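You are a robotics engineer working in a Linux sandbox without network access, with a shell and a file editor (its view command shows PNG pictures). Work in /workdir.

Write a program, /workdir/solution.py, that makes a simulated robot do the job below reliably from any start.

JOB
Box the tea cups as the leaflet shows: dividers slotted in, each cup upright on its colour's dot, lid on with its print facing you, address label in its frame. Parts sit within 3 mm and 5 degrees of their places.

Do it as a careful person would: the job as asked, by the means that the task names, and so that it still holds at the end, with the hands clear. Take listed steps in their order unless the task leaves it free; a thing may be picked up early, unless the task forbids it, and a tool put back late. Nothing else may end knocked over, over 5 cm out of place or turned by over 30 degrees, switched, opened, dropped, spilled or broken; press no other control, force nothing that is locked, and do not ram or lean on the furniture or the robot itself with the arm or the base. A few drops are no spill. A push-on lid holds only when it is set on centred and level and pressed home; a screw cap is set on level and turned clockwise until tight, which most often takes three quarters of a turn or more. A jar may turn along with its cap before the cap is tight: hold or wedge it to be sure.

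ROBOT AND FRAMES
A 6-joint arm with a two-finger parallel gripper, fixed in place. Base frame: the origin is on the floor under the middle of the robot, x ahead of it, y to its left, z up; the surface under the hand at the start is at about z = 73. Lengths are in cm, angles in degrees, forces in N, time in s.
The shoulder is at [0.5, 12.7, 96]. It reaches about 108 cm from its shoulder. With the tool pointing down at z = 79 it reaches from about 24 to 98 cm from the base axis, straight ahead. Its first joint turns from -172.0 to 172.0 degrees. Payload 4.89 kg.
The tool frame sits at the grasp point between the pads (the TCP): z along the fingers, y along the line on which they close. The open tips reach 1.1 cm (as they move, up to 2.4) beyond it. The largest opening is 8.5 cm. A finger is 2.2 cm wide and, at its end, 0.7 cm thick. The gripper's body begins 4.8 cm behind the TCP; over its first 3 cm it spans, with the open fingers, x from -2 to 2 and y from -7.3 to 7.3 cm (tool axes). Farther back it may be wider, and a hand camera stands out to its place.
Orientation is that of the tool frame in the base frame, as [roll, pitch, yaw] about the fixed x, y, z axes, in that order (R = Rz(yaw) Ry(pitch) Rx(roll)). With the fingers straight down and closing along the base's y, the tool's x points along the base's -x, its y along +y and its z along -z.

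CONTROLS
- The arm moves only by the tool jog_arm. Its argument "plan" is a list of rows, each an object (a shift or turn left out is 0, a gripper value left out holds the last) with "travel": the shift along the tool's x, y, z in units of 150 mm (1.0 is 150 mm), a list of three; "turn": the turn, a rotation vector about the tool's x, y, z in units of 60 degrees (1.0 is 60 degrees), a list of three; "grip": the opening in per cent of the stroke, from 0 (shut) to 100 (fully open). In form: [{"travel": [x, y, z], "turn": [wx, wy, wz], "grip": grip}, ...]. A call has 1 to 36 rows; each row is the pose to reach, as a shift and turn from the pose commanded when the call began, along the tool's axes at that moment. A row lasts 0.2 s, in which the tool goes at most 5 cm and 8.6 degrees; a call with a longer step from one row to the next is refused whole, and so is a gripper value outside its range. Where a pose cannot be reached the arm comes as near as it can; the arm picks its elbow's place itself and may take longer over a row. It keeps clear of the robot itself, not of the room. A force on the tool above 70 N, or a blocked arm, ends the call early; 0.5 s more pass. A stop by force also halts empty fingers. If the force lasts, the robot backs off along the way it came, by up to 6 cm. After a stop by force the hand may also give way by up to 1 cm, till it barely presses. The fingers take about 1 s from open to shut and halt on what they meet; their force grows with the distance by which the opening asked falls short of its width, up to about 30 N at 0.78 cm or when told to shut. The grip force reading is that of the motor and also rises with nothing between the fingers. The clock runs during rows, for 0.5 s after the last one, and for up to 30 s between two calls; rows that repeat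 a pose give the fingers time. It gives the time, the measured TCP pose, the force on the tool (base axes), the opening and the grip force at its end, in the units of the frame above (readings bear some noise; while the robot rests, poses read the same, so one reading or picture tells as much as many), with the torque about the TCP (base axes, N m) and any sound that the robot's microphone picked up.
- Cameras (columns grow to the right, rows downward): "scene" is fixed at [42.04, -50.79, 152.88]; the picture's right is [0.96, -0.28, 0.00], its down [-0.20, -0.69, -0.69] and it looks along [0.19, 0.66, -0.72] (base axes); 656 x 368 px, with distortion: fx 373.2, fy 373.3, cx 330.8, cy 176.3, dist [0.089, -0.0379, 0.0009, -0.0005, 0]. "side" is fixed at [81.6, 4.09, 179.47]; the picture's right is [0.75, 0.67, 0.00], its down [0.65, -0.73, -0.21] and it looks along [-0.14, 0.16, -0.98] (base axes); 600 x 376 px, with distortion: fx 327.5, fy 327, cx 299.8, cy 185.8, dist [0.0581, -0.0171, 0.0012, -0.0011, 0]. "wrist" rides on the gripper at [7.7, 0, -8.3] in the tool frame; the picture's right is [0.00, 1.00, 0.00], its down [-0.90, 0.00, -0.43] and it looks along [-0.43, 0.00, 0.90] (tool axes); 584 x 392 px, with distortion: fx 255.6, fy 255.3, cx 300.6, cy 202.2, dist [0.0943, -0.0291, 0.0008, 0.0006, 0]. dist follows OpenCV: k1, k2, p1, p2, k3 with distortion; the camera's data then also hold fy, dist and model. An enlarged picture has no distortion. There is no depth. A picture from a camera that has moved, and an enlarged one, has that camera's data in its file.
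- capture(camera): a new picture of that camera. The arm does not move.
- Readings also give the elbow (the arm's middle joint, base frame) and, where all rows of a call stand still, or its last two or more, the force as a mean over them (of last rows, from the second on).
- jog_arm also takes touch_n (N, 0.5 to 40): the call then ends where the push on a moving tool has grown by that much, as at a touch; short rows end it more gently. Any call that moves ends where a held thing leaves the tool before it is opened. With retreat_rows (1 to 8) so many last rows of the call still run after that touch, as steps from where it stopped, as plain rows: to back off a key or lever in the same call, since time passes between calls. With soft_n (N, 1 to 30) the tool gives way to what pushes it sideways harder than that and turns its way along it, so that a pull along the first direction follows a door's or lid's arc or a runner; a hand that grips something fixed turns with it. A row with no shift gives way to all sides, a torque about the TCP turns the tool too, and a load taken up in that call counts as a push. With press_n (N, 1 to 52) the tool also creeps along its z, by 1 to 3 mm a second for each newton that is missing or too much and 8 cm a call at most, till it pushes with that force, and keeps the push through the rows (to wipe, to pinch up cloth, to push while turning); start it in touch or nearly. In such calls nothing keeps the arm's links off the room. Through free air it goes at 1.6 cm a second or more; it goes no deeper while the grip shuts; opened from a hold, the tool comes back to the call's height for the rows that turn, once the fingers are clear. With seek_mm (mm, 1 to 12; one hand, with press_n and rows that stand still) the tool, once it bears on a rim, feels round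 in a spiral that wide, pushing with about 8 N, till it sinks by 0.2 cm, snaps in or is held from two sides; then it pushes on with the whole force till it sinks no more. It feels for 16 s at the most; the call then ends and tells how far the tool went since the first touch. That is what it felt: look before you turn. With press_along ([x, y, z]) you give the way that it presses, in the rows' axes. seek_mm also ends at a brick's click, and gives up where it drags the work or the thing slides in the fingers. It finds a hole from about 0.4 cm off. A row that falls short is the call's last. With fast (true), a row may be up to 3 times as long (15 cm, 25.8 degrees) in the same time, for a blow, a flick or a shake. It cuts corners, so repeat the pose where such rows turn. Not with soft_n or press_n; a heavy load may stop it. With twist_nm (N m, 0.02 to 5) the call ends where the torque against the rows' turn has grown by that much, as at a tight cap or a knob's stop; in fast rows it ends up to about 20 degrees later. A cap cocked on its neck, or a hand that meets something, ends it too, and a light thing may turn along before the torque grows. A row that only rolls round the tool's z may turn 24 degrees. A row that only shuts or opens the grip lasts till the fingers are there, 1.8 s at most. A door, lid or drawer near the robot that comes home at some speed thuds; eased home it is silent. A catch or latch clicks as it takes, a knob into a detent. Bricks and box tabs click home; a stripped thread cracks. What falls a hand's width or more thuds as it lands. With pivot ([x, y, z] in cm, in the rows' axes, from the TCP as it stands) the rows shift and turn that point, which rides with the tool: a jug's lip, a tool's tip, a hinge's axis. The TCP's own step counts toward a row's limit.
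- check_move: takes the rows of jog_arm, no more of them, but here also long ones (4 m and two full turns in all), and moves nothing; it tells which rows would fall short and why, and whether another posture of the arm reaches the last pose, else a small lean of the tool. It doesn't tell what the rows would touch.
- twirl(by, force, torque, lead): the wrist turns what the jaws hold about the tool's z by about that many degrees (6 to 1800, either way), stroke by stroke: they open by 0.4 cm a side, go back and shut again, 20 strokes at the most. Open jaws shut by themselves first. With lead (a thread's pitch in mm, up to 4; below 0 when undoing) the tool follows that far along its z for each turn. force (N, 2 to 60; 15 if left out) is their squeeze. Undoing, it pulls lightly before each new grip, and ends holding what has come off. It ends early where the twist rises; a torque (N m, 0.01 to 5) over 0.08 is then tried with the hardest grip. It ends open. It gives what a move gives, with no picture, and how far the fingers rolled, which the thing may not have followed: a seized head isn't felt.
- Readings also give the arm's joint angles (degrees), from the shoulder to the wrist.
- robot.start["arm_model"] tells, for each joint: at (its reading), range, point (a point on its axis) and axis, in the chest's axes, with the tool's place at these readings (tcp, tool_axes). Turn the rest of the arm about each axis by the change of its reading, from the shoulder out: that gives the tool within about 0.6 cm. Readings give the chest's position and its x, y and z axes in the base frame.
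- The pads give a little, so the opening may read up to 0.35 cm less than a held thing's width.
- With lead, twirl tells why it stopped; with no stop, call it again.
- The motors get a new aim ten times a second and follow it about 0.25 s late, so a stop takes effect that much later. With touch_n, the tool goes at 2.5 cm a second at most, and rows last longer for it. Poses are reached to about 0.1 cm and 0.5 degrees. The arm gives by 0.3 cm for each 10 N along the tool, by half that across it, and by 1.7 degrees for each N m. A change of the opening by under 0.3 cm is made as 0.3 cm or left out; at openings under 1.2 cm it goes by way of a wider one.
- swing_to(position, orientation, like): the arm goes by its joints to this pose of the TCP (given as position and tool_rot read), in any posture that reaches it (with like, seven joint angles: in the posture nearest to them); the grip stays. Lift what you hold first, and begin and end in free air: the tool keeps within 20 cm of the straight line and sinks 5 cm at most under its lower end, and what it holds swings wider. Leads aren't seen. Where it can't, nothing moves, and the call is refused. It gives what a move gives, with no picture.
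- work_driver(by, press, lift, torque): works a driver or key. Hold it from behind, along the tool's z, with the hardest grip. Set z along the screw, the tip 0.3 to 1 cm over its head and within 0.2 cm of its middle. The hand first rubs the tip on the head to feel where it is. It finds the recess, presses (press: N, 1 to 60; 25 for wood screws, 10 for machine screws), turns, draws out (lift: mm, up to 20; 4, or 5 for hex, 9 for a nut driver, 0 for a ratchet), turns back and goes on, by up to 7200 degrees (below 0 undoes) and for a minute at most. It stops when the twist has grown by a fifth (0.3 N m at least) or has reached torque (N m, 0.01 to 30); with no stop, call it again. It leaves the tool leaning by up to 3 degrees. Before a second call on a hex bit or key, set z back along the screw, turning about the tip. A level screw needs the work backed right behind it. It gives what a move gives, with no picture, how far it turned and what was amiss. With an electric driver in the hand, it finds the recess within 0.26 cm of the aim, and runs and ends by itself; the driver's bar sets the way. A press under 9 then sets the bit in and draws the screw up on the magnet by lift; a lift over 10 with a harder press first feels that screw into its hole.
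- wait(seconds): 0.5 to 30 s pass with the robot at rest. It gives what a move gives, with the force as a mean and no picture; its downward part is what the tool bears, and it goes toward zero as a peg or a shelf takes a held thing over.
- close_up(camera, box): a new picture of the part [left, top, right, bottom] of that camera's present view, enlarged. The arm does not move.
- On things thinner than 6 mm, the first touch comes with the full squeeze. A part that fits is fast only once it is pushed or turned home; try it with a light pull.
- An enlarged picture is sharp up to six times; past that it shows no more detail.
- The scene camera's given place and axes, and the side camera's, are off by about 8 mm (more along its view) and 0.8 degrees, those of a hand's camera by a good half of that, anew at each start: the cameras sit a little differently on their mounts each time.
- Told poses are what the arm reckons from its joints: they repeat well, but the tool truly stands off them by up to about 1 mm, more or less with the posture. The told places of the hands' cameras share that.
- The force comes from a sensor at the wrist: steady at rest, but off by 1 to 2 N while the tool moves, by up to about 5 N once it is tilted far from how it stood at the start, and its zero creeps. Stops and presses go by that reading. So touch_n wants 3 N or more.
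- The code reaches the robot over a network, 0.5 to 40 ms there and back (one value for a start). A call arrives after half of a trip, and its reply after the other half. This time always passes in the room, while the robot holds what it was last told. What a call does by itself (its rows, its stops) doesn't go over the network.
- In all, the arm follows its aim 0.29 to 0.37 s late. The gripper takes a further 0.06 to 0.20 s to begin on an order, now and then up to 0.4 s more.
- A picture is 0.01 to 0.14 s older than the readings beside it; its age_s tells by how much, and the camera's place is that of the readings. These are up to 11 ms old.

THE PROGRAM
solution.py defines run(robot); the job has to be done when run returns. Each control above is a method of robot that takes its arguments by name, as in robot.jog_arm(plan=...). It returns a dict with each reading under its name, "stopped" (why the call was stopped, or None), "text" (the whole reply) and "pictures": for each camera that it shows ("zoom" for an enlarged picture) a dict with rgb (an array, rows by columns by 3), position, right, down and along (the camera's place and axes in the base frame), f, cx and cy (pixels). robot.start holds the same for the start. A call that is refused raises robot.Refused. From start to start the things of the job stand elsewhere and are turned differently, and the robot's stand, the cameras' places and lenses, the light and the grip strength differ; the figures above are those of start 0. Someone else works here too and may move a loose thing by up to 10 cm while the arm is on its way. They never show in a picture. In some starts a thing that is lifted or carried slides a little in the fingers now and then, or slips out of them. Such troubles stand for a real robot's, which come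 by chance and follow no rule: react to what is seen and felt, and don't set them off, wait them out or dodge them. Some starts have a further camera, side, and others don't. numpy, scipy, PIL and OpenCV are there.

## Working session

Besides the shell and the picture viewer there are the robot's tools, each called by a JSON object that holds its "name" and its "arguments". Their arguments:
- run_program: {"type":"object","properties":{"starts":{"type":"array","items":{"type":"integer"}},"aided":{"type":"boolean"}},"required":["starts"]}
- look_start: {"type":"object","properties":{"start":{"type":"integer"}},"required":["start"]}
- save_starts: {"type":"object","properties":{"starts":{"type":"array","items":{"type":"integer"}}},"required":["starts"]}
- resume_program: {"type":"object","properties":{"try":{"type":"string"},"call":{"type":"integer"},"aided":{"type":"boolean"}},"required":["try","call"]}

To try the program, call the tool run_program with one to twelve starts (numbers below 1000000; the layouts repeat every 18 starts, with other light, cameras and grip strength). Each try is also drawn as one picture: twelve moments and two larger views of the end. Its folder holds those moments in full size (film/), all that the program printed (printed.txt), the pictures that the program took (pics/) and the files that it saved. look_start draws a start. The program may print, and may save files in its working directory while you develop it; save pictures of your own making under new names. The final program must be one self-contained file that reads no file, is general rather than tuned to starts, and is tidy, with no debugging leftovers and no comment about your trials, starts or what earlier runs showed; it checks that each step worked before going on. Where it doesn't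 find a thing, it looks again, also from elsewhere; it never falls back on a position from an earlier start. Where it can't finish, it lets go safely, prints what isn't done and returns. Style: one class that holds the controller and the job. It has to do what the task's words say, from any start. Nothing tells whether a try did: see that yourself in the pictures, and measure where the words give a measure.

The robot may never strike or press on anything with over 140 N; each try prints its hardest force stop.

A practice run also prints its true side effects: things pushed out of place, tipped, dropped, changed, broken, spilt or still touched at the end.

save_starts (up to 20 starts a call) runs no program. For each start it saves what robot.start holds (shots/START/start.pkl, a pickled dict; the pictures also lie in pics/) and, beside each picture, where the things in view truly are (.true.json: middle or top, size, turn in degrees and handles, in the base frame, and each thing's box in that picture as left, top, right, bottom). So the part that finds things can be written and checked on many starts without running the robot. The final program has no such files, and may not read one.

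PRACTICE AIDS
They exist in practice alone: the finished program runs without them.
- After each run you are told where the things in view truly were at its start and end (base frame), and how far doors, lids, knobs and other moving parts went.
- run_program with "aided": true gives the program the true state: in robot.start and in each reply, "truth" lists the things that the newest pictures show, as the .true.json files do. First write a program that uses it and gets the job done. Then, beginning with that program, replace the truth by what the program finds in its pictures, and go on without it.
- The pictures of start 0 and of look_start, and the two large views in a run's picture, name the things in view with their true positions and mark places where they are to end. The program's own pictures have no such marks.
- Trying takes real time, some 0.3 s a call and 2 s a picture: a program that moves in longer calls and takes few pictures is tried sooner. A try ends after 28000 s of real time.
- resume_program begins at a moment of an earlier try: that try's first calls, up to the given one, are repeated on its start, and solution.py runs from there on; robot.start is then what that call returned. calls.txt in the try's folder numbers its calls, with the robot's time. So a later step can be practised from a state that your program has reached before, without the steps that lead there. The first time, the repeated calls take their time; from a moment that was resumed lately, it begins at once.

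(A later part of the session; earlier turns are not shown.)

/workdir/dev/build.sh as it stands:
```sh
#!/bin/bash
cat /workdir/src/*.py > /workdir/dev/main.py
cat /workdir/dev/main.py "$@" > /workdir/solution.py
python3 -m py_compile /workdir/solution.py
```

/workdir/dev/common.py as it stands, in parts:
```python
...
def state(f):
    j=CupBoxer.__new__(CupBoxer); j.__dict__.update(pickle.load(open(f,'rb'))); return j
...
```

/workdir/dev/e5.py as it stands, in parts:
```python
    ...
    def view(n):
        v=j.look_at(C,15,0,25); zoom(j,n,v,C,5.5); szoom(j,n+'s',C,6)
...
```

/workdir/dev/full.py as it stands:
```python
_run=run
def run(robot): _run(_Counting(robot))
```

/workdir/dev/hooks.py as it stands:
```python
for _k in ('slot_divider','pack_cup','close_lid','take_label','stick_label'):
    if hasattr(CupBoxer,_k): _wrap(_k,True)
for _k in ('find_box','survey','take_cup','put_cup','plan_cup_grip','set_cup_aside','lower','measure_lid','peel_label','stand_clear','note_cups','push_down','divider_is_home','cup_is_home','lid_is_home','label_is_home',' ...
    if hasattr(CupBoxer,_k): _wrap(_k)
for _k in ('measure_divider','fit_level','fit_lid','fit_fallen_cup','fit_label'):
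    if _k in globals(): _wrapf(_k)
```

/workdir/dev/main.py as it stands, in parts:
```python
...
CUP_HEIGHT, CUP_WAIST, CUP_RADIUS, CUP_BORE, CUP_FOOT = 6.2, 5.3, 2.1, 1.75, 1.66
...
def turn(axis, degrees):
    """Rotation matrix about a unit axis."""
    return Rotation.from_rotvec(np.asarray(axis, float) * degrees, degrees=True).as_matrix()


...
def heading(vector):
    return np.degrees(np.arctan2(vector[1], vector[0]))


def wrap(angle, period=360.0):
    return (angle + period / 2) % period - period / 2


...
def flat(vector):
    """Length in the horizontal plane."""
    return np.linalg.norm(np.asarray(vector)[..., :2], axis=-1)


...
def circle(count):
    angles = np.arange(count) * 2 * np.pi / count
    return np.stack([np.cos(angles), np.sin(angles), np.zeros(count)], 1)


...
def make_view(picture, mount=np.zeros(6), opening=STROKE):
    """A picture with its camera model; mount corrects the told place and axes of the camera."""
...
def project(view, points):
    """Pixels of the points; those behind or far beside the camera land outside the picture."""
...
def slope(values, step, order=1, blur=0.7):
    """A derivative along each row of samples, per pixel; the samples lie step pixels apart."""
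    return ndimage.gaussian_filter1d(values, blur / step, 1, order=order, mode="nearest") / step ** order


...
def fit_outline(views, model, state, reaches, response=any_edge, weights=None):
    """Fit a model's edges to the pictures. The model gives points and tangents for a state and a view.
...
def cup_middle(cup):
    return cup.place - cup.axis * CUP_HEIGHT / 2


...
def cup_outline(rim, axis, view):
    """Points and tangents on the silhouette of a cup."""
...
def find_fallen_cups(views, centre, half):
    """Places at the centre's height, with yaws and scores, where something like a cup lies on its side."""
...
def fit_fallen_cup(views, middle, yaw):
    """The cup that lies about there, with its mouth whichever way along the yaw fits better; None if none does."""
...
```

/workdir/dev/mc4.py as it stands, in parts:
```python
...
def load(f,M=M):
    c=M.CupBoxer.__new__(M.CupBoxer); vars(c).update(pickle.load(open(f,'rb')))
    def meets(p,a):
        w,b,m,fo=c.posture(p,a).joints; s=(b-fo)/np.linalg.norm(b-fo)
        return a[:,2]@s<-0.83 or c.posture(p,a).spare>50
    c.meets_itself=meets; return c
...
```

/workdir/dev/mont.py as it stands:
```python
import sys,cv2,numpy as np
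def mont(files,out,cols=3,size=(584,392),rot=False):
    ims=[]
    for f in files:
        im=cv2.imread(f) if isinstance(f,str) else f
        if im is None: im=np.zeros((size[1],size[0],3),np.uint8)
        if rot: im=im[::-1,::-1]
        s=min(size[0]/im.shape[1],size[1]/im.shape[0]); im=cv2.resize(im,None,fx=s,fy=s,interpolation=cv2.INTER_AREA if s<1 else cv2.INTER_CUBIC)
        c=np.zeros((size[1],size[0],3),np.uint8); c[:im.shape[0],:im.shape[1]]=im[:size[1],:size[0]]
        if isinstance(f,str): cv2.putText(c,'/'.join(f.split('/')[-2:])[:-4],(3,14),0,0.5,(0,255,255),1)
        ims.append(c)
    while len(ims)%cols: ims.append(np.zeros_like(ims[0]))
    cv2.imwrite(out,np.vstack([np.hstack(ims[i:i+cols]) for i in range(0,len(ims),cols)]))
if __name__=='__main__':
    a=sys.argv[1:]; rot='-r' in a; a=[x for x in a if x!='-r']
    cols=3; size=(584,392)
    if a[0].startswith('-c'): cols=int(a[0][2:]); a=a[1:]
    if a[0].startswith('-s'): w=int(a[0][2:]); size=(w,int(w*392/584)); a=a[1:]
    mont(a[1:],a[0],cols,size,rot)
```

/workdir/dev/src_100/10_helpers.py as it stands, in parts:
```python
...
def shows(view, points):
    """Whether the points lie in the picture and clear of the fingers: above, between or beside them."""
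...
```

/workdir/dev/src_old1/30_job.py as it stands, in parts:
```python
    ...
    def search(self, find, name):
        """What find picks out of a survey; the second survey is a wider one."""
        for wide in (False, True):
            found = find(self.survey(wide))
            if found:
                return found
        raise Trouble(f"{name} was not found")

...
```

View /workdir/v/m.png

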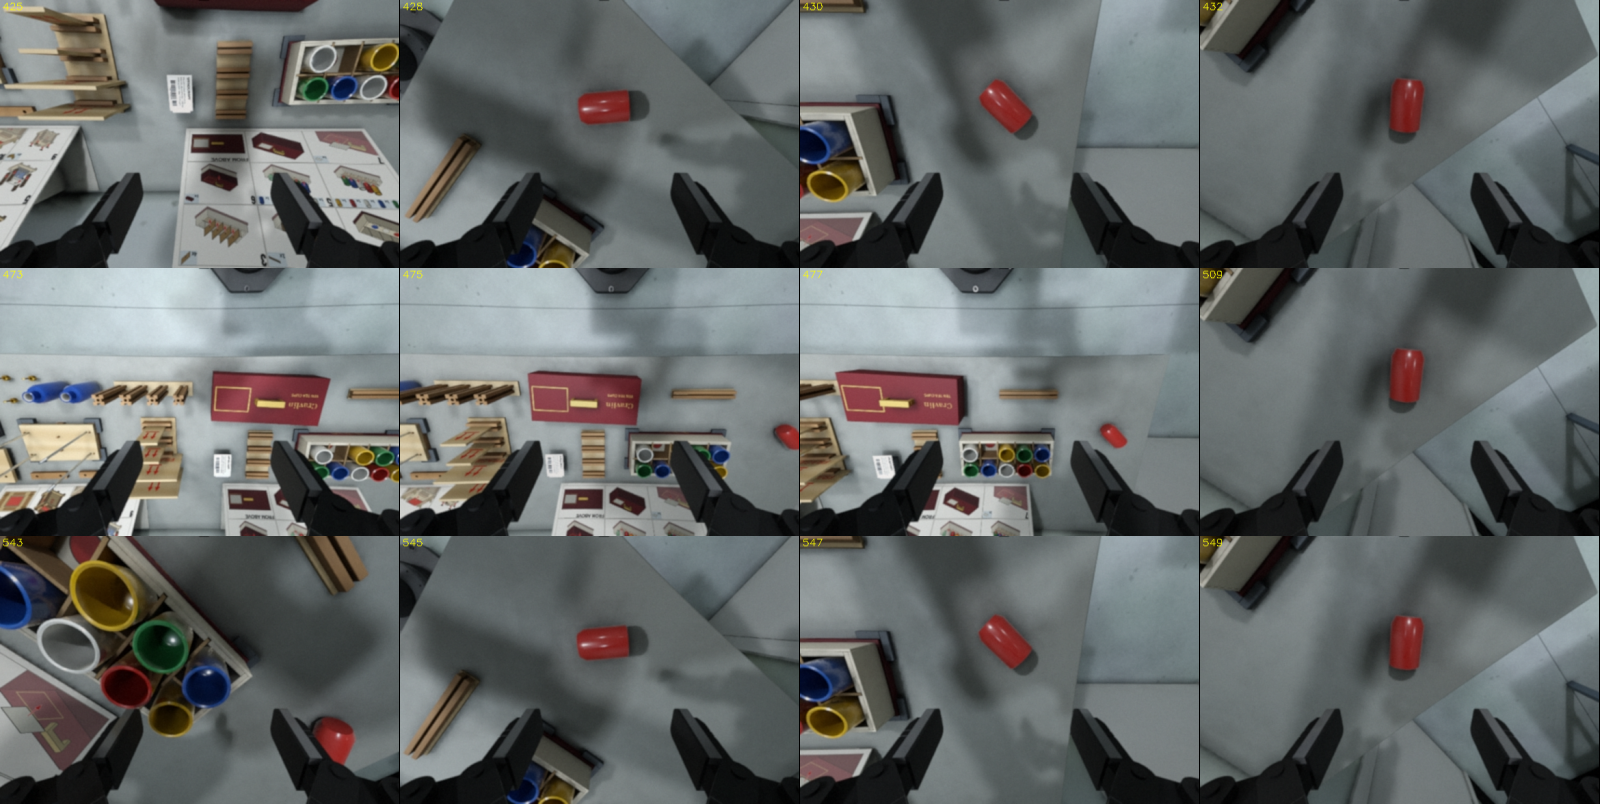

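```bash
cd /workdir && dev/build.sh dev/log.py dev/full.py && ls dev/*.py | tr '\n' ' '; ls runs/*/v*measure_fallen_cup.pkl | wc -l
```

```text
dev/a229.py dev/a248.py dev/b229.py dev/b248.py dev/ba.py dev/base.py dev/c1.py dev/c2.py dev/c229.py dev/cam.py dev/collect.py dev/common.py dev/d1.py dev/d229.py dev/data.py dev/dv.py dev/e1.py dev/e2.py dev/e3.py dev/e4.py dev/e5.py dev/edit.py dev/ends.py dev/ev.py dev/ev2.py dev/fp.py dev/full.py dev/g1.py dev/h1.py dev/h2.py dev/h3.py dev/h4.py dev/h5.py dev/h6.py dev/hooks.py dev/l1.py dev/l10.py dev/l11.py dev/l12.py dev/l2.py dev/l3.py dev/l4.py dev/l5.py dev/l6.py dev/l7.py dev/l8.py dev/l9.py dev/lid.py dev/lint.py dev/log.py dev/ls.py dev/m2.py dev/m3.py dev/m4.py dev/m5.py dev/m6.py dev/main.py dev/main_old.py dev/mc.py dev/mc2.py dev/mc3.py dev/mc4.py dev/meas.py dev/mont.py dev/pins.py dev/pk.py dev/sh.py dev/si.py dev/sl.py dev/solution_100.py dev/t1.py dev/t10.py dev/t11.py dev/t2.py dev/t3.py dev/t4.py dev/t5.py dev/t6.py dev/t7.py dev/t8.py dev/t9.py dev/t_shows.py dev/tidy1.py dev/tidy2.py dev/tidy3.py dev/tidy4.py dev/util.py dev/z.py 237
```

{"name": "run_program", "arguments": {"starts": [1000]}}

```text
start 1000: the program ran to its end; ended at 856 s after 378 calls; force stops 0; side effects: none; picture: runs/101_start1000/film.png
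truly, at the start (base frame, cm): long divider middle [65.0, 23.0, 75.5], turned -90.0 degrees; short divider middle [77.5, -7.0, 75.5], turned -90.0 degrees; short divider middle [82.0, -7.0, 75.5], turned -90.0 degrees; short divider middle [86.5, -7.0, 75.5], turned -90.0 degrees; short divider middle [91.0, -7.0, 75.5], turned -90.0 degrees; blue tea cup middle [75.0, 36.6, 76.1], turned 3.0 degrees; green tea cup middle [78.9, 51.7, 76.1], turned -76.0 degrees; yellow tea cup middle [89.8, 54.7, 76.1], turned -44.0 degrees; red tea cup middle [71.8, 43.2, 76.1], turned 30.0 degrees; white tea cup middle [93.4, 35.5, 76.1], turned -35.0 degrees; yellow tea cup middle [94.9, 28.7, 76.1], turned -84.0 degrees; red tea cup middle [70.1, 22.6, 76.1], turned 65.0 degrees; white tea cup middle [68.6, 52.4, 76.1], turned 38.0 degrees; blue tea cup middle [98.5, 48.9, 76.1], turned 117.0 degrees; green tea cup middle [59.4, 32.4, 76.1], turned 119.0 degrees; gift box lid middle [65.2, -8.3, 77.8], turned -93.0 degrees
truly, at the end (base frame, cm): long divider middle [82.6, 17.0, 76.2], turned -90.0 degrees; short divider middle [82.5, 24.4, 76.2], turned 0.0 degrees; short divider middle [82.6, 19.4, 76.2], turned 0.0 degrees; short divider middle [82.5, 9.7, 76.2], turned 0.0 degrees; short divider middle [82.6, 14.5, 76.2], turned 0.0 degrees; blue tea cup middle [84.9, 12.2, 77.3], turned 2.0 degrees; green tea cup middle [80.1, 22.0, 77.3], turned -77.0 degrees; yellow tea cup middle [80.0, 17.1, 77.3], turned -44.0 degrees; red tea cup middle [80.1, 12.2, 77.3], turned 29.0 degrees; white tea cup middle [80.0, 7.3, 77.3], turned -39.0 degrees; yellow tea cup middle [84.9, 26.9, 77.3], turned -81.0 degrees; red tea cup middle [85.0, 21.9, 77.3], turned 65.0 degrees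; white tea cup middle [85.0, 17.1, 77.3], turned 38.0 degrees; blue tea cup middle [80.0, 26.9, 77.3], turned 116.0 degrees; green tea cup middle [85.0, 7.2, 77.3], turned 119.0 degrees; gift box lid middle [82.5, 17.1, 79.0], turned -90.0 degrees
Done: the cups are boxed, the lid is on and the label is in its frame.
```

```bash
cd /workdir && cp dev/solution_100.py solution.py && ls runs/101_start1000/state*.pkl | tail -3; cat > dev/a1000.py <<'E'
import sys,json,glob,pickle,cv2,numpy as np
sys.path.insert(0,'/workdir/dev')
import main as M
from main import *
from mont import mont
st=pickle.load(open(sorted(glob.glob('/workdir/runs/101_start1000/state*.pkl'))[0],'rb'))
def V(n):
    f='/workdir/runs/100_start1000/pics/%d_wrist'%n
    p=json.load(open(f+'.json')); p['rgb']=cv2.imread(f+'.png')[...,::-1]
    v=make_view(p,st['mount']); v.rgb/=st['balance']; return v
def draw(v,rim,axis,c=(0,255,0),im=None):
    im=cv2.resize(np.clip(v.rgb,0,255).astype(np.uint8)[...,::-1],None,fx=4,fy=4,interpolation=cv2.INTER_CUBIC) if im is None else im
    for p in project(v,cup_outline(rim,axis,v)[0]): cv2.circle(im,tuple(np.int32(p*4+1.5)),2,c,-1)
    return im
if __name__=='__main__':
    table=st['table']; print(table,st['mount'])
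    sv=[V(n) for n in (515,517,519,521,523,525,527,529)]
    gs=find_fallen_cups(sv,np.array([80,17,table+2.1]),np.array([31,46]))
    for g in gs[:4]: print(g)
    g=[g for g in gs if flat(g.place-[76.5,46.9,0])<3][0]
    cup=fit_fallen_cup(sv,g.place,g.yaw); print(cup, cup_middle(cup))
    ims=[]
    for ns in ((428,430,432),(505,507,509),(545,547,549),(586,588,590)):
        vs=[V(n) for n in ns]
        def pose(state):
            axis = turn(Z, state[3]) @ turn(Y, state[4]) @ X
            return state[:3] + axis * CUP_HEIGHT / 2, axis
        for way in (0,180):
            s,share=fit_outline(vs, lambda state, view: cup_outline(*pose(state), view), [*cup_middle(cup), heading(cup.axis)+way, 0],(0.8, 0.4, 0.2), any_edge, [0.05, 0.05, 0.3, 0.003, 0.02])
            print(ns,way,s.round(2),round(share,2))
            if ns[0]==545:
                for v in vs:
                    u,w=np.int32(project(v,s[:3])*4); ims.append(draw(v,*pose(s))[w-220:w+220,u-220:u+220])
        print(fit_fallen_cup(vs,cup_middle(cup),heading(cup.axis)))
    mont(ims,'/workdir/v/m.png',3,(440,440))
E
dev/build.sh && python3 dev/a1000.py
```

```text
runs/101_start1000/state52.pkl
runs/101_start1000/state69.pkl
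runs/101_start1000/state84.pkl
72.96374963207167 [ 0.06981089 -0.07300334  0.19407894 -0.21543465 -0.38088964  0.11435147]
namespace(place=array([76.85      , 47.15      , 75.06374963]), yaw=np.float64(42.0), score=np.float64(1.092934012413025))
namespace(place=array([88.7       , -6.25      , 75.06374963]), yaw=np.float64(90.0), score=np.float64(0.9339639544487))
namespace(place=array([84.5       , -6.4       , 75.06374963]), yaw=np.float64(90.0), score=np.float64(0.8750872611999512))
namespace(place=array([79.85      , -6.4       , 75.06374963]), yaw=np.float64(90.0), score=np.float64(0.8401310443878174))
namespace(place=array([74.55137778, 45.26664671, 74.0321453 ]), axis=array([-0.74781657, -0.62983229, -0.20995634]), colour='red') [76.86960915 47.2191268  74.68300997]
(428, 430, 432) 0 [  76.86   47.04   75.05 -134.87    7.26] 0.5
(428, 430, 432) 180 [76.71 46.97 74.6  45.04 -0.18] 0.4
namespace(place=array([74.69187918, 44.86332353, 74.65740944]), axis=array([-0.69985111, -0.7030273 , -0.12633702]), colour='red')
(505, 507, 509) 0 [  76.83   47.11   74.98 -133.11    8.37] 0.39
(505, 507, 509) 180 [76.72 47.   74.54 45.24  0.64] 0.49
None
(545, 547, 549) 0 [  76.85   47.03   75.08 -134.74    6.97] 0.46
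(545, 547, 549) 180 [76.71 46.98 74.58 45.22 -0.26] 0.46
None
(586, 588, 590) 0 [  76.86   47.05   75.04 -134.71    7.68] 0.47
(586, 588, 590) 180 [76.7  46.98 74.58 45.19  0.72] 0.42
None
```

View /workdir/v/m.png

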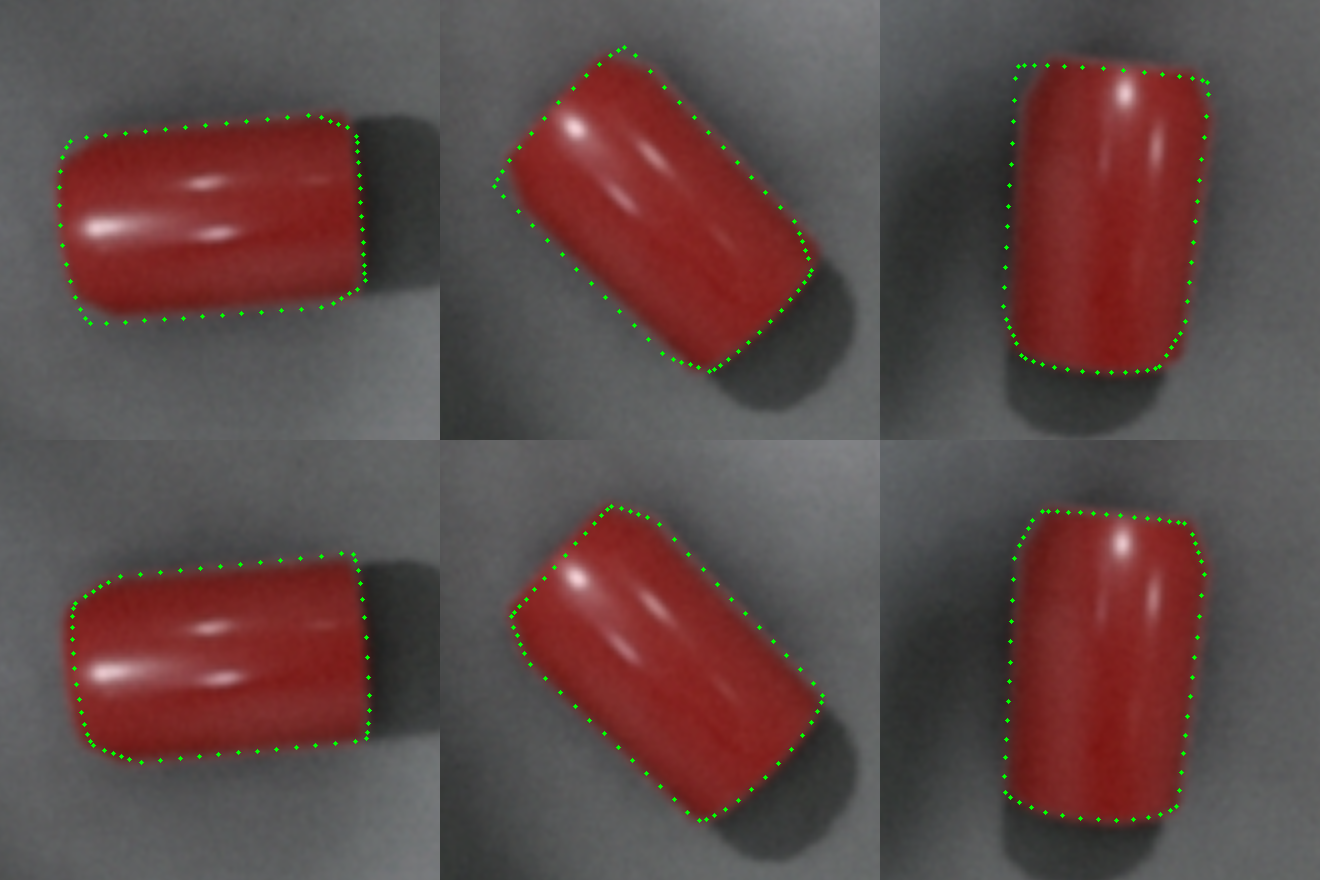

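```bash
cd /workdir && cat > dev/fc_data.py <<'E'
import sys,json,glob,pickle,re,os,numpy as np
sys.path.insert(0,'/workdir/dev')
from main import *
import a1000
def cases():
    out=[]
    for f in sorted(glob.glob('/workdir/runs/*/log.txt')):
        d=os.path.dirname(f); L=open(f,errors='ignore').read().split('\n')
        for i,l in enumerate(L):
            if l.startswith('> measure_fallen_cup'):
                m=re.search(r'place=\[([^\]]*)\] axis=\[([^\]]*)\] colour=(\w+)',l)
                if not m: continue
                ns=[int(x.split('#')[1]) for x in L[i:i+12] if x.startswith('  look measure_fallen_cup')][:3]
                fs=[d+'/v%03d_measure_fallen_cup.pkl'%n for n in ns]
                if len(fs)<3 or not all(map(os.path.exists,fs)): continue
                vs=[pickle.load(open(x,'rb')) for x in fs]
                for v in vs: v.rgb=np.float32(v.rgb)
                p,a=np.array(eval(m.group(1))),np.array(eval(m.group(2)))
                res=[x for x in L[i:i+14] if x.startswith('< measure_fallen_cup') or x.startswith('!! measure_fallen')]
                out.append(SimpleNamespace(name=d.split('/')[-1]+'#%d'%ns[0],views=vs,middle=p-a*3.1,yaw=heading(a),colour=m.group(3),ok=bool(res) and res[0][0]=='<'))
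    for ns in ((428,430,432),(505,507,509),(545,547,549)):
        out.append(SimpleNamespace(name='1000#%d'%ns[0],views=[a1000.V(n) for n in ns],middle=np.array([76.87,47.2,74.7]),yaw=-140.,colour='red',ok=False))
    return out
def pose(state):
    axis = turn(Z, state[3]) @ turn(Y, state[4]) @ X
    return state[:3] + axis * CUP_HEIGHT / 2, axis
E
cat > dev/fc1.py <<'E'
from fc_data import *
def lin(rgb,step,_s): return np.linalg.norm(slope(rgb,step),axis=-1)/(rgb.mean((1,2))[:,None]+12)
def sq(rgb,step,_s): return np.linalg.norm(slope(np.sqrt(rgb),step),axis=-1)/4
def gam(rgb,step,_s):
    l=rgb**2.2
    return np.linalg.norm(slope(l,step),axis=-1)/(l.mean((1,2))[:,None]+200)/2.2
cs=cases(); print(len(cs))
for c in cs:
    s=''
    for r in (any_edge,sq,lin,gam):
        fits=sorted((fit_outline(c.views, lambda state, view: cup_outline(*pose(state), view), [*c.middle, c.yaw+w, 0],(0.8, 0.4, 0.2), r, [0.05, 0.05, 0.3, 0.003, 0.02]) for w in (0,180)),key=lambda f:-f[1])
        s+=' | %.2f %.2f z%5.2f y%4d t%3d'%(fits[0][1],fits[1][1],fits[0][0][2]-75.1,wrap(fits[0][0][3]),fits[0][0][4])
    print('%-17s %-3s %d'%(c.name.replace('_start','_'),c.colour[:3],c.ok),s,flush=True)
E
cd dev && time python3 fc1.py
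```

```text
82
026_0#302         whi 1  | 0.89 0.57 z-0.02 y -64 t  0 | 0.89 0.53 z-0.03 y -64 t  0 | 0.90 0.53 z-0.03 y -64 t  0 | 0.80 0.47 z-0.05 y -64 t  0
026_0#328         whi 1  | 0.90 0.51 z-0.03 y -64 t  0 | 0.91 0.53 z-0.03 y -64 t  0 | 0.88 0.53 z-0.04 y -64 t  0 | 0.79 0.52 z-0.06 y -63 t  0
026_0#368         whi 1  | 0.93 0.58 z-0.04 y -64 t  0 | 0.93 0.58 z-0.04 y -64 t  0 | 0.92 0.54 z-0.05 y -64 t  0 | 0.83 0.51 z-0.07 y -64 t  0
026_0#394         whi 1  | 0.91 0.58 z-0.01 y -64 t  0 | 0.89 0.58 z-0.02 y -64 t  0 | 0.87 0.56 z-0.03 y -64 t  0 | 0.78 0.50 z-0.06 y -64 t  0
026_0#434         whi 1  | 0.92 0.61 z-0.04 y -64 t  0 | 0.93 0.53 z-0.04 y -64 t  0 | 0.92 0.56 z-0.05 y -64 t  0 | 0.82 0.48 z-0.07 y -64 t  0
027_12#204        yel 1  | 0.75 0.58 z 0.07 y -26 t -1 | 0.87 0.62 z 0.03 y -26 t -1 | 0.91 0.64 z-0.04 y -26 t -1 | 0.91 0.63 z-0.21 y -26 t -1
027_12#234        yel 1  | 0.76 0.67 z 0.11 y -26 t  0 | 0.84 0.70 z 0.06 y -26 t  0 | 0.90 0.72 z-0.01 y -26 t -1 | 0.93 0.68 z-0.19 y -26 t  0
027_12#278        yel 1  | 0.66 0.56 z 0.13 y -26 t  0 | 0.76 0.63 z 0.09 y -26 t -1 | 0.83 0.67 z 0.00 y -26 t -1 | 0.88 0.64 z-0.20 y -26 t  0
027_12#308        yel 1  | 0.79 0.62 z 0.13 y -26 t  0 | 0.87 0.66 z 0.09 y -26 t  0 | 0.90 0.75 z 0.02 y -26 t  0 | 0.95 0.67 z-0.16 y -26 t  0
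027_12#352        yel 1  | 0.74 0.63 z 0.13 y -26 t -1 | 0.82 0.67 z 0.08 y -26 t -1 | 0.89 0.69 z 0.01 y -26 t -1 | 0.93 0.58 z-0.16 y -26 t -1
028_4#306         gre 1  | 0.74 0.54 z 0.10 y-131 t  0 | 0.74 0.57 z 0.09 y-131 t  0 | 0.78 0.61 z 0.08 y-131 t  0 | 0.81 0.64 z 0.02 y-131 t  0
031_0#302         whi 1  | 0.89 0.61 z-0.01 y -64 t  0 | 0.88 0.61 z-0.02 y -64 t  0 | 0.86 0.56 z-0.03 y -64 t  0 | 0.77 0.51 z-0.05 y -64 t  0
031_0#321         whi 1  | 0.84 0.66 z 0.12 y-179 t  0 | 0.86 0.65 z 0.10 y-179 t  0 | 0.86 0.66 z 0.06 y-179 t  0 | 0.89 0.67 z-0.01 y-179 t  0
032_12#204        yel 1  | 0.75 0.59 z 0.08 y -26 t  0 | 0.87 0.66 z 0.05 y -26 t  0 | 0.92 0.66 z-0.02 y -26 t  0 | 0.95 0.67 z-0.19 y -26 t  0
033_18#327        blu 1  | 0.77 0.65 z-0.31 y 114 t  1 | 0.78 0.66 z-0.28 y 114 t  0 | 0.79 0.63 z-0.24 y 114 t  0 | 0.78 0.54 z-0.21 y 114 t  0
033_24#297        blu 1  | 0.59 0.44 z-0.03 y-119 t  1 | 0.59 0.44 z 0.09 y-119 t  1 | 0.63 0.47 z 0.12 y-120 t  0 | 0.66 0.55 z 0.03 y-120 t  1
037_37#337        gre 1  | 0.59 0.41 z-0.16 y  59 t  1 | 0.59 0.41 z-0.15 y  59 t  1 | 0.66 0.47 z-0.14 y  59 t  1 | 0.76 0.51 z-0.12 y  59 t  0
037_37#354        gre 1  | 0.66 0.58 z-0.15 y-179 t -1 | 0.67 0.61 z-0.14 y-179 t -1 | 0.63 0.58 z-0.13 y-179 t -1 | 0.66 0.54 z-0.12 y-179 t  0
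037_37#383        blu 1  | 0.52 0.46 z-0.09 y 132 t  0 | 0.56 0.48 z-0.08 y 132 t  0 | 0.67 0.51 z-0.07 y 132 t  0 | 0.69 0.47 z-0.02 y 132 t  0
037_38#259        whi 1  | 0.78 0.68 z-0.11 y-155 t  2 | 0.78 0.67 z-0.14 y-155 t  2 | 0.77 0.64 z-0.16 y-155 t  1 | 0.69 0.62 z-0.22 y-155 t  1
037_38#350        whi 1  | 0.90 0.74 z-0.04 y-154 t  1 | 0.91 0.73 z-0.07 y-154 t  1 | 0.89 0.73 z-0.09 y-154 t  1 | 0.92 0.73 z-0.16 y-154 t  1
037_38#397        whi 1  | 0.87 0.69 z-0.05 y-157 t  2 | 0.88 0.69 z-0.07 y-157 t  1 | 0.88 0.69 z-0.10 y-158 t  1 | 0.89 0.71 z-0.16 y-158 t  1
045_57#258        whi 1  | 0.73 0.48 z-0.08 y  46 t  0 | 0.74 0.49 z-0.11 y  46 t  0 | 0.74 0.52 z-0.13 y  46 t  0 | 0.74 0.50 z-0.19 y  46 t  0
045_61#308        blu 1  | 0.56 0.49 z-0.28 y  67 t -1 | 0.62 0.52 z-0.26 y  67 t -1 | 0.72 0.57 z-0.22 y  67 t  0 | 0.86 0.67 z-0.16 y  68 t  0
045_61#325        blu 1  | 0.77 0.58 z-0.20 y-179 t  0 | 0.74 0.55 z-0.19 y-179 t  0 | 0.71 0.54 z-0.18 y-179 t  0 | 0.80 0.51 z-0.16 y-179 t  2
060_167#287       whi 1  | 0.91 0.73 z 0.00 y 101 t  0 | 0.91 0.73 z-0.02 y 101 t  0 | 0.94 0.74 z-0.07 y 101 t  0 | 0.97 0.74 z-0.17 y 101 t  0
067_68#311        yel 1  | 0.63 0.44 z-0.03 y  69 t  1 | 0.74 0.50 z-0.04 y  69 t  0 | 0.81 0.56 z-0.04 y  69 t  0 | 0.78 0.58 z-0.05 y  70 t  0
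067_68#358        yel 1  | 0.74 0.54 z-0.06 y  68 t  1 | 0.82 0.54 z-0.05 y  68 t  0 | 0.86 0.56 z-0.06 y  69 t  0 | 0.80 0.57 z-0.06 y  69 t  0
067_68#375        yel 1  | 0.72 0.61 z 0.11 y 179 t  0 | 0.81 0.67 z 0.10 y-179 t  1 | 0.86 0.69 z 0.06 y-179 t  1 | 0.88 0.61 z-0.04 y-179 t  1
072_78#244        whi 1  | 0.94 0.71 z 0.08 y  56 t  0 | 0.95 0.73 z 0.05 y  56 t  0 | 0.94 0.72 z-0.02 y  56 t  0 | 0.94 0.72 z-0.14 y  56 t  0
072_85#333        whi 1  | 0.83 0.62 z 0.20 y-165 t  0 | 0.84 0.62 z 0.13 y-165 t  0 | 0.86 0.63 z 0.03 y-165 t  0 | 0.83 0.67 z-0.19 y-165 t  0
073_95#301        gre 1  | 0.69 0.56 z 0.05 y-110 t  1 | 0.73 0.58 z 0.04 y-110 t  1 | 0.78 0.58 z 0.03 y-110 t  1 | 0.81 0.59 z-0.02 y-110 t  1
074_208#349       blu 1  | 0.61 0.46 z 0.02 y-130 t  1 | 0.61 0.46 z 0.01 y-130 t  1 | 0.63 0.44 z-0.03 y-130 t  1 | 0.68 0.34 z-0.10 y-130 t  1
074_208#365       blu 1  | 0.76 0.52 z 0.24 y-179 t  0 | 0.79 0.53 z 0.21 y-179 t  0 | 0.81 0.52 z 0.14 y-179 t  0 | 0.87 0.61 z 0.03 y 179 t  0
074_215#252       yel 1  | 0.65 0.46 z-0.35 y-105 t  0 | 0.67 0.51 z-0.23 y-105 t  0 | 0.82 0.63 z-0.08 y-105 t  0 | 0.92 0.70 z-0.08 y-105 t  0
074_215#278       yel 1  | 0.62 0.47 z-0.39 y-105 t  0 | 0.59 0.50 z-0.22 y-105 t  0 | 0.69 0.58 z-0.11 y-105 t  0 | 0.85 0.67 z-0.10 y-105 t  0
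074_215#318       yel 1  | 0.62 0.42 z-0.34 y-105 t  0 | 0.65 0.57 z-0.14 y-105 t  0 | 0.79 0.67 z-0.06 y-105 t  0 | 0.91 0.68 z-0.09 y-105 t  0
074_216#369       gre 1  | 0.82 0.60 z 0.10 y-140 t  0 | 0.82 0.64 z 0.09 y-140 t  0 | 0.84 0.63 z 0.07 y-140 t  0 | 0.86 0.62 z 0.00 y-140 t  0
074_216#384       gre 1  | 0.74 0.52 z 0.08 y 130 t  0 | 0.76 0.54 z 0.06 y 130 t  0 | 0.79 0.54 z 0.03 y 130 t  0 | 0.79 0.51 z-0.01 y 130 t  0
074_216#425       gre 1  | 0.74 0.61 z 0.17 y 130 t  0 | 0.78 0.60 z 0.16 y 130 t  0 | 0.80 0.63 z 0.12 y 130 t  0 | 0.83 0.58 z 0.05 y 129 t  0
074_216#452       gre 1  | 0.75 0.63 z 0.10 y 130 t  0 | 0.79 0.64 z 0.10 y 130 t  0 | 0.82 0.64 z 0.09 y 130 t  0 | 0.84 0.64 z 0.01 y 130 t  0
074_216#493       gre 1  | 0.74 0.58 z 0.12 y 130 t  0 | 0.77 0.59 z 0.10 y 130 t  0 | 0.79 0.57 z 0.08 y 130 t  0 | 0.82 0.54 z 0.00 y 130 t  0
074_217#263       whi 1  | 0.78 0.63 z 0.51 y-117 t  0 | 0.81 0.64 z 0.44 y-117 t  0 | 0.94 0.68 z 0.30 y-117 t  0 | 0.97 0.69 z 0.08 y-117 t  0
074_217#375       whi 1  | 0.78 0.64 z 0.52 y-117 t  0 | 0.79 0.63 z 0.46 y-117 t  0 | 0.91 0.70 z 0.32 y-117 t  0 | 0.94 0.72 z 0.08 y-117 t  0
074_217#415       whi 1  | 0.81 0.63 z 0.50 y-117 t  0 | 0.83 0.64 z 0.44 y-117 t  0 | 0.94 0.72 z 0.31 y-117 t  0 | 0.98 0.71 z 0.09 y-117 t  0
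074_217#441       whi 1  | 0.85 0.66 z 0.55 y-117 t  0 | 0.85 0.66 z 0.48 y-117 t  0 | 0.95 0.71 z 0.35 y-117 t  0 | 0.97 0.69 z 0.12 y-117 t  0
074_217#481       whi 1  | 0.85 0.66 z 0.51 y-117 t  0 | 0.84 0.66 z 0.45 y-117 t  0 | 0.95 0.71 z 0.32 y-117 t  0 | 0.96 0.68 z 0.11 y-117 t  0
077_217#415       whi 1  | 0.81 0.66 z 0.55 y-117 t  0 | 0.82 0.67 z 0.48 y-117 t  0 | 0.93 0.72 z 0.36 y-117 t  0 | 0.98 0.71 z 0.12 y-117 t  0
077_217#447       whi 1  | 0.76 0.67 z 0.26 y 179 t  0 | 0.76 0.66 z 0.21 y 179 t  0 | 0.78 0.64 z 0.13 y 179 t  0 | 0.80 0.62 z-0.03 y 179 t  0
077_217#499       whi 1  | 0.77 0.61 z 0.26 y-179 t  0 | 0.78 0.61 z 0.21 y 179 t  0 | 0.81 0.62 z 0.13 y 179 t  0 | 0.78 0.59 z-0.03 y 179 t  0
077_217#556       whi 1  | 0.81 0.62 z 0.32 y 179 t  0 | 0.81 0.63 z 0.27 y 179 t  0 | 0.82 0.62 z 0.18 y 179 t  0 | 0.79 0.59 z 0.02 y 179 t  0
078_216#369       gre 1  | 0.80 0.56 z 0.08 y-140 t  0 | 0.79 0.51 z 0.08 y-140 t  0 | 0.81 0.53 z 0.06 y-140 t  0 | 0.83 0.56 z-0.02 y-140 t  0
079_215#252       yel 1  | 0.56 0.46 z-0.34 y-105 t  0 | 0.67 0.56 z-0.14 y-105 t  0 | 0.78 0.67 z-0.05 y-104 t  0 | 0.85 0.64 z-0.05 y-105 t  0
079_215#302       yel 1  | 0.83 0.63 z 0.12 y 155 t  0 | 0.89 0.66 z 0.09 y 155 t  0 | 0.93 0.66 z 0.04 y 155 t  0 | 0.95 0.66 z-0.08 y 155 t  0
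079_215#387       yel 1  | 0.69 0.62 z-0.14 y  39 t  0 | 0.82 0.64 z-0.09 y  38 t  0 | 0.83 0.69 z-0.09 y  38 t  0 | 0.84 0.71 z-0.15 y  38 t -2
079_215#404       yel 1  | 0.75 0.45 z-0.05 y 179 t  0 | 0.77 0.53 z-0.03 y 179 t  0 | 0.78 0.58 z-0.02 y 179 t  0 | 0.84 0.63 z-0.06 y 179 t  0
091_218#323       yel 1  | 0.52 0.49 z-0.45 y-154 t  0 | 0.58 0.52 z-0.32 y-155 t  0 | 0.70 0.59 z-0.10 y-155 t  0 | 0.77 0.59 z-0.10 y-155 t  0
091_218#345       yel 1  | 0.54 0.49 z-0.21 y 155 t -2 | 0.65 0.63 z-0.08 y 155 t -1 | 0.77 0.71 z-0.03 y 154 t  0 | 0.87 0.72 z-0.04 y 154 t  0
091_225#440       gre 1  | 0.67 0.54 z-0.03 y-158 t  0 | 0.69 0.54 z-0.02 y-158 t  0 | 0.73 0.57 z-0.01 y-158 t  1 | 0.80 0.60 z 0.00 y-158 t  1
093_229#325       whi 1  | 0.78 0.64 z 0.06 y-162 t  1 | 0.83 0.67 z-0.01 y-162 t  1 | 0.84 0.69 z-0.13 y-162 t  1 | 0.83 0.71 z-0.34 y-162 t  1
094_225#310       yel 1  | 0.92 0.70 z 0.09 y-139 t  0 | 0.94 0.71 z 0.06 y-139 t  0 | 0.97 0.71 z 0.03 y-139 t  0 | 0.98 0.69 z-0.07 y-139 t  0
094_225#336       yel 1  | 0.87 0.66 z 0.07 y 179 t  0 | 0.89 0.68 z 0.06 y 179 t  0 | 0.95 0.70 z 0.02 y 179 t  1 | 0.97 0.73 z-0.06 y 179 t  1
095_230#288       yel 1  | 0.72 0.50 z-0.03 y-122 t  1 | 0.79 0.53 z-0.02 y-122 t  1 | 0.86 0.57 z-0.02 y-122 t  1 | 0.87 0.58 z-0.06 y-122 t  1
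095_230#400       gre 1  | 0.59 0.44 z-0.29 y  30 t -2 | 0.62 0.44 z-0.27 y  30 t -2 | 0.63 0.47 z-0.24 y  30 t -2 | 0.61 0.49 z-0.18 y  30 t -2
095_230#419       gre 1  | 0.61 0.54 z-0.19 y 154 t  0 | 0.63 0.54 z-0.18 y 154 t  0 | 0.67 0.56 z-0.17 y 154 t -1 | 0.64 0.56 z-0.10 y 154 t -1
095_235#306       blu 1  | 0.66 0.41 z-0.02 y -47 t  0 | 0.68 0.43 z-0.02 y -47 t  0 | 0.68 0.41 z-0.03 y -47 t  0 | 0.58 0.41 z-0.07 y -47 t -2
095_235#342       blu 1  | 0.65 0.62 z-0.12 y 179 t  0 | 0.66 0.62 z-0.10 y 179 t  0 | 0.63 0.63 z-0.08 y 179 t  0 | 0.69 0.51 z-0.01 y-179 t  1
097_248#404       gre 1  | 0.57 0.44 z-0.15 y -36 t -1 | 0.58 0.44 z-0.15 y -36 t -1 | 0.56 0.47 z-0.15 y -36 t -1 | 0.63 0.49 z-0.17 y -36 t -1
097_248#479       gre 1  | 0.61 0.54 z-0.15 y 128 t  0 | 0.64 0.57 z-0.12 y 128 t  0 | 0.61 0.56 z 0.08 y 130 t -5 | 0.68 0.63 z 0.07 y 130 t -4
098_258#341       blu 1  | 0.68 0.46 z 0.11 y-110 t  0 | 0.69 0.46 z 0.08 y-110 t  0 | 0.72 0.49 z 0.03 y-111 t  0 | 0.79 0.55 z-0.07 y-110 t  0
098_258#378       blu 1  | 0.73 0.54 z 0.07 y 155 t  1 | 0.78 0.57 z 0.07 y 155 t  1 | 0.83 0.59 z 0.06 y 155 t  0 | 0.88 0.66 z-0.03 y 155 t  0
098_259#308       red 1  | 0.71 0.49 z 0.22 y-137 t -2 | 0.72 0.50 z 0.24 y-137 t -2 | 0.79 0.52 z 0.21 y-137 t -2 | 0.84 0.54 z 0.06 y-137 t -1
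099_271#275       whi 1  | 0.94 0.68 z 0.32 y  63 t  0 | 0.95 0.68 z 0.25 y  63 t  0 | 0.97 0.73 z 0.14 y  63 t  0 | 0.97 0.69 z-0.08 y  63 t  0
099_271#376       whi 1  | 0.89 0.70 z 0.30 y 130 t  0 | 0.92 0.71 z 0.24 y 130 t  0 | 0.94 0.72 z 0.16 y 130 t  0 | 0.91 0.68 z-0.00 y 131 t  0
099_271#490       blu 1  | 0.59 0.53 z 0.15 y  46 t  0 | 0.63 0.56 z 0.09 y  46 t  0 | 0.68 0.58 z 0.01 y  46 t  0 | 0.79 0.62 z-0.12 y  46 t  0
099_271#616       blu 1  | 0.67 0.57 z 0.00 y-179 t  0 | 0.71 0.60 z 0.05 y-179 t  0 | 0.76 0.64 z 0.09 y-179 t  0 | 0.86 0.63 z 0.00 y-179 t  0
099_275#376       yel 0  | 0.49 0.41 z-1.42 y -90 t  4 | 0.47 0.42 z-1.44 y -90 t  4 | 0.45 0.39 z-1.49 y -89 t  3 | 0.40 0.39 z-1.72 y -89 t  3
099_275#415       blu 1  | 0.73 0.59 z 0.20 y  62 t -6 | 0.74 0.62 z 0.20 y  62 t -6 | 0.77 0.60 z 0.18 y  62 t -6 | 0.76 0.67 z 0.12 y  62 t -5
099_275#692       blu 1  | 0.65 0.51 z-0.17 y 128 t  1 | 0.63 0.51 z-0.15 y 128 t  1 | 0.64 0.49 z-0.11 y 128 t  1 | 0.70 0.39 z-0.04 y 129 t  0
1000#428          red 0  | 0.51 0.41 z-0.05 y-134 t  7 | 0.51 0.42 z-0.05 y-135 t  7 | 0.51 0.46 z-0.32 y  44 t  0 | 0.86 0.62 z-0.12 y  44 t  0
1000#505          red 0  | 0.50 0.47 z-0.56 y  45 t  0 | 0.55 0.51 z-0.48 y  45 t  0 | 0.61 0.47 z-0.39 y  44 t  0 | 0.85 0.61 z-0.16 y  44 t  0
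1000#545          red 0  | 0.46 0.46 z-0.02 y-134 t  6 | 0.49 0.42 z-0.45 y  45 t  0 | 0.59 0.52 z-0.32 y  45 t  0 | 0.84 0.60 z-0.13 y  44 t -1
real	1m48.476s
user	1m45.275s
sys	0m0.741s
```

```bash
cd /workdir && cat > dev/fc2.py <<'E'
from fc_data import *
import fc_data
def mk(g,div):
    def r(rgb,step,_s):
        l=(rgb+ (0 if div>0 else 12))**g
        return np.linalg.norm(slope(l,step),axis=-1)/(l.mean((1,2))[:,None]+12**g)/abs(div)
    return r
def mkc(g,div):
    def r(rgb,step,_s):
        l=rgb**g
        return np.linalg.norm(slope(l,step)/(l.mean(1,keepdims=True)+12**g),axis=-1)/div
    return r
R={'log':any_edge,'g2/2':mk(2,2),'g2.2/1':mk(2.2,1),'c2/2':mkc(2,2),'c2.2/1':mkc(2.2,1)}
def fit(views,middle,yaw,r):
    views = sorted((view for view in views if shows(view, middle + circle(8) * 3).all()),key=lambda view: np.linalg.norm(view.place - middle))[:5]
    return sorted((fit_outline(views, lambda state, view: cup_outline(*pose(state), view), [*middle, yaw+w, 0],(0.8, 0.4, 0.2), r, [0.05, 0.05, 0.3, 0.003, 0.02]) for w in (0,180)),key=lambda f:-f[1])
if __name__=='__main__':
    cs=[c for c in cases() if c.name!='099_start275#376']
    for k,r in R.items():
        F=[fit(c.views,c.middle,c.yaw,r) for c in cs]
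        sh=np.array([f[0][1] for f in F]); mg=np.array([f[0][1]-f[1][1] for f in F]); z=np.array([f[0][0][2]-75.08 for f in F]); y=np.array([f[0][0][3] for f in F])
        if k=='log': y0=y.copy(); y0[-3:]=45
        print(k,'share',np.sort(sh)[:5].round(2),sh.mean().round(2),'margin',np.sort(mg)[:6].round(2),mg.mean().round(2),'z',z.std().round(2),np.abs(z).max().round(2),'flips',np.sum(np.abs(wrap(y-y0))>90),flush=True)
E
cat > dev/fc3.py <<'E'
from fc2 import *
seen=set(); rows=[]
for c in cases():
    if c.name.startswith('1000'):
        if '1000' in seen: continue
        seen.add('1000'); vs=[a1000.V(n) for n in (515,517,519,521,523,525,527,529)]
    else:
        d,n=c.name.split('#'); 
        if d[:3]<'060' or (d,c.colour) in seen or not c.ok: continue
        seen.add((d,c.colour))
        L=open('/workdir/runs/%s/log.txt'%d,errors='ignore').read().split('\n')
        i=[k for k,l in enumerate(L) if l.startswith('  look measure_fallen_cup #%s'%n)][0]
        js=[k for k in range(i) if L[k].startswith('> survey')]
        if not js: continue
        ns=[]
        for l in L[js[-1]+1:]:
            if l.startswith('> '): break
            if l.startswith('  look'): ns.append(l.split())
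        vs=[pickle.load(open('/workdir/runs/%s/v%03d_%s.pkl'%(d,int(x[2][1:]),x[1]),'rb')) for x in ns]
        for v in vs: v.rgb=np.float32(v.rgb)
    true=fit(c.views,c.middle,c.yaw,R['g2/2'])[0][0]
    gs=find_fallen_cups(vs,np.array([true[0],true[1]-25,75.1]),np.array([20,50]))
    good=[g for g in gs if flat(g.place-true[:3])<2][:1]; bad=[g for g in gs if flat(g.place-true[:3])>4][:3]
    s='%-18s %s'%(c.name,c.colour[:3])
    for k in ('log','g2/2','c2/2'):
        s+=' |'
        for g in good:
            f=fit(vs,g.place,g.yaw,R[k]); s+=' %.2f%s'%(f[0][1],'+' if abs(wrap(f[0][0][3]-true[3]))<90 else '-')
        s+=' bad %.2f'%max([fit(vs,g.place,g.yaw,R[k])[0][1] for g in bad]+[0])
    print(s,flush=True)
E
cd dev && (python3 fc2.py > /tmp/fc2.txt 2>&1 & python3 fc3.py > /tmp/fc3.txt 2>&1; wait); cat /tmp/fc2.txt /tmp/fc3.txt
```

```text
log share [0.46 0.5  0.51 0.51 0.52] 0.73 margin [0.   0.02 0.03 0.03 0.04 0.06] 0.17 z 0.22 0.57 flips 2
g2/2 share [0.58 0.62 0.62 0.64 0.65] 0.83 margin [0.06 0.07 0.07 0.1  0.11 0.12] 0.22 z 0.1 0.29 flips 0
g2.2/1 share [0.58 0.61 0.63 0.64 0.66] 0.83 margin [0.06 0.07 0.08 0.09 0.11 0.11] 0.23 z 0.09 0.32 flips 0
c2/2 share [0.54 0.56 0.57 0.57 0.57] 0.78 margin [0.06 0.06 0.07 0.07 0.07 0.07] 0.19 z 0.11 0.29 flips 0
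c2.2/1 share [0.52 0.56 0.58 0.59 0.59] 0.78 margin [0.04 0.06 0.07 0.07 0.07 0.07] 0.19 z 0.1 0.32 flips 0
060_start167#287   whi | 0.91+ bad 0.42 | 0.84+ bad 0.47 | 0.84+ bad 0.45
067_start68#311    yel | 0.81+ bad 0.46 | 0.77+ bad 0.49 | 0.77+ bad 0.46
072_start78#244    whi | 0.93+ bad 0.43 | 0.91+ bad 0.43 | 0.91+ bad 0.43
072_start85#333    whi | 0.66+ bad 0.67 | 0.80+ bad 0.73 | 0.80+ bad 0.68
073_start95#301    gre | 0.52+ bad 0.45 | 0.66+ bad 0.39 | 0.61+ bad 0.39
074_start208#349   blu | 0.57+ bad 0.45 | 0.81+ bad 0.54 | 0.71+ bad 0.49
074_start215#252   yel | 0.57+ bad 0.46 | 0.74+ bad 0.45 | 0.76+ bad 0.44
074_start216#369   gre | 0.67+ bad 0.52 | 0.76+ bad 0.48 | 0.72+ bad 0.48
074_start217#263   whi | 0.82+ bad 0.41 | 0.77+ bad 0.46 | 0.77+ bad 0.46
091_start218#323   yel | 0.59+ bad 0.48 | 0.80+ bad 0.46 | 0.76+ bad 0.46
091_start225#440   gre | 0.72+ bad 0.57 | 0.76+ bad 0.46 | 0.75+ bad 0.47
093_start229#325   whi | 0.73+ bad 0.59 | 0.76+ bad 0.64 | 0.76+ bad 0.68
094_start225#310   yel | 0.66+ bad 0.58 | 0.83+ bad 0.52 | 0.75+ bad 0.52
095_start230#288   yel | 0.75+ bad 0.52 | 0.93+ bad 0.52 | 0.87+ bad 0.43
095_start230#400   gre | 0.69+ bad 0.49 | 0.77+ bad 0.53 | 0.78+ bad 0.54
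095_start235#306   blu | 0.59+ bad 0.47 | 0.56+ bad 0.49 | 0.61+ bad 0.48
097_start248#404   gre | 0.55+ bad 0.52 | 0.63+ bad 0.56 | 0.63+ bad 0.56
098_start258#341   blu | 0.57+ bad 0.63 | 0.63+ bad 0.55 | 0.59+ bad 0.53
098_start259#308   red | 0.70- bad 0.45 | 0.83+ bad 0.45 | 0.74+ bad 0.45
099_start271#275   whi | 0.91+ bad 0.73 | 0.83+ bad 0.81 | 0.83+ bad 0.74
099_start271#490   blu | 0.73+ bad 0.91 | 0.81+ bad 0.83 | 0.74+ bad 0.83
099_start275#415   blu | 0.57+ bad 0.52 | 0.62+ bad 0.47 | 0.58+ bad 0.47
1000#428           red | 0.51- bad 0.45 | 0.74+ bad 0.47 | 0.64+ bad 0.45
```

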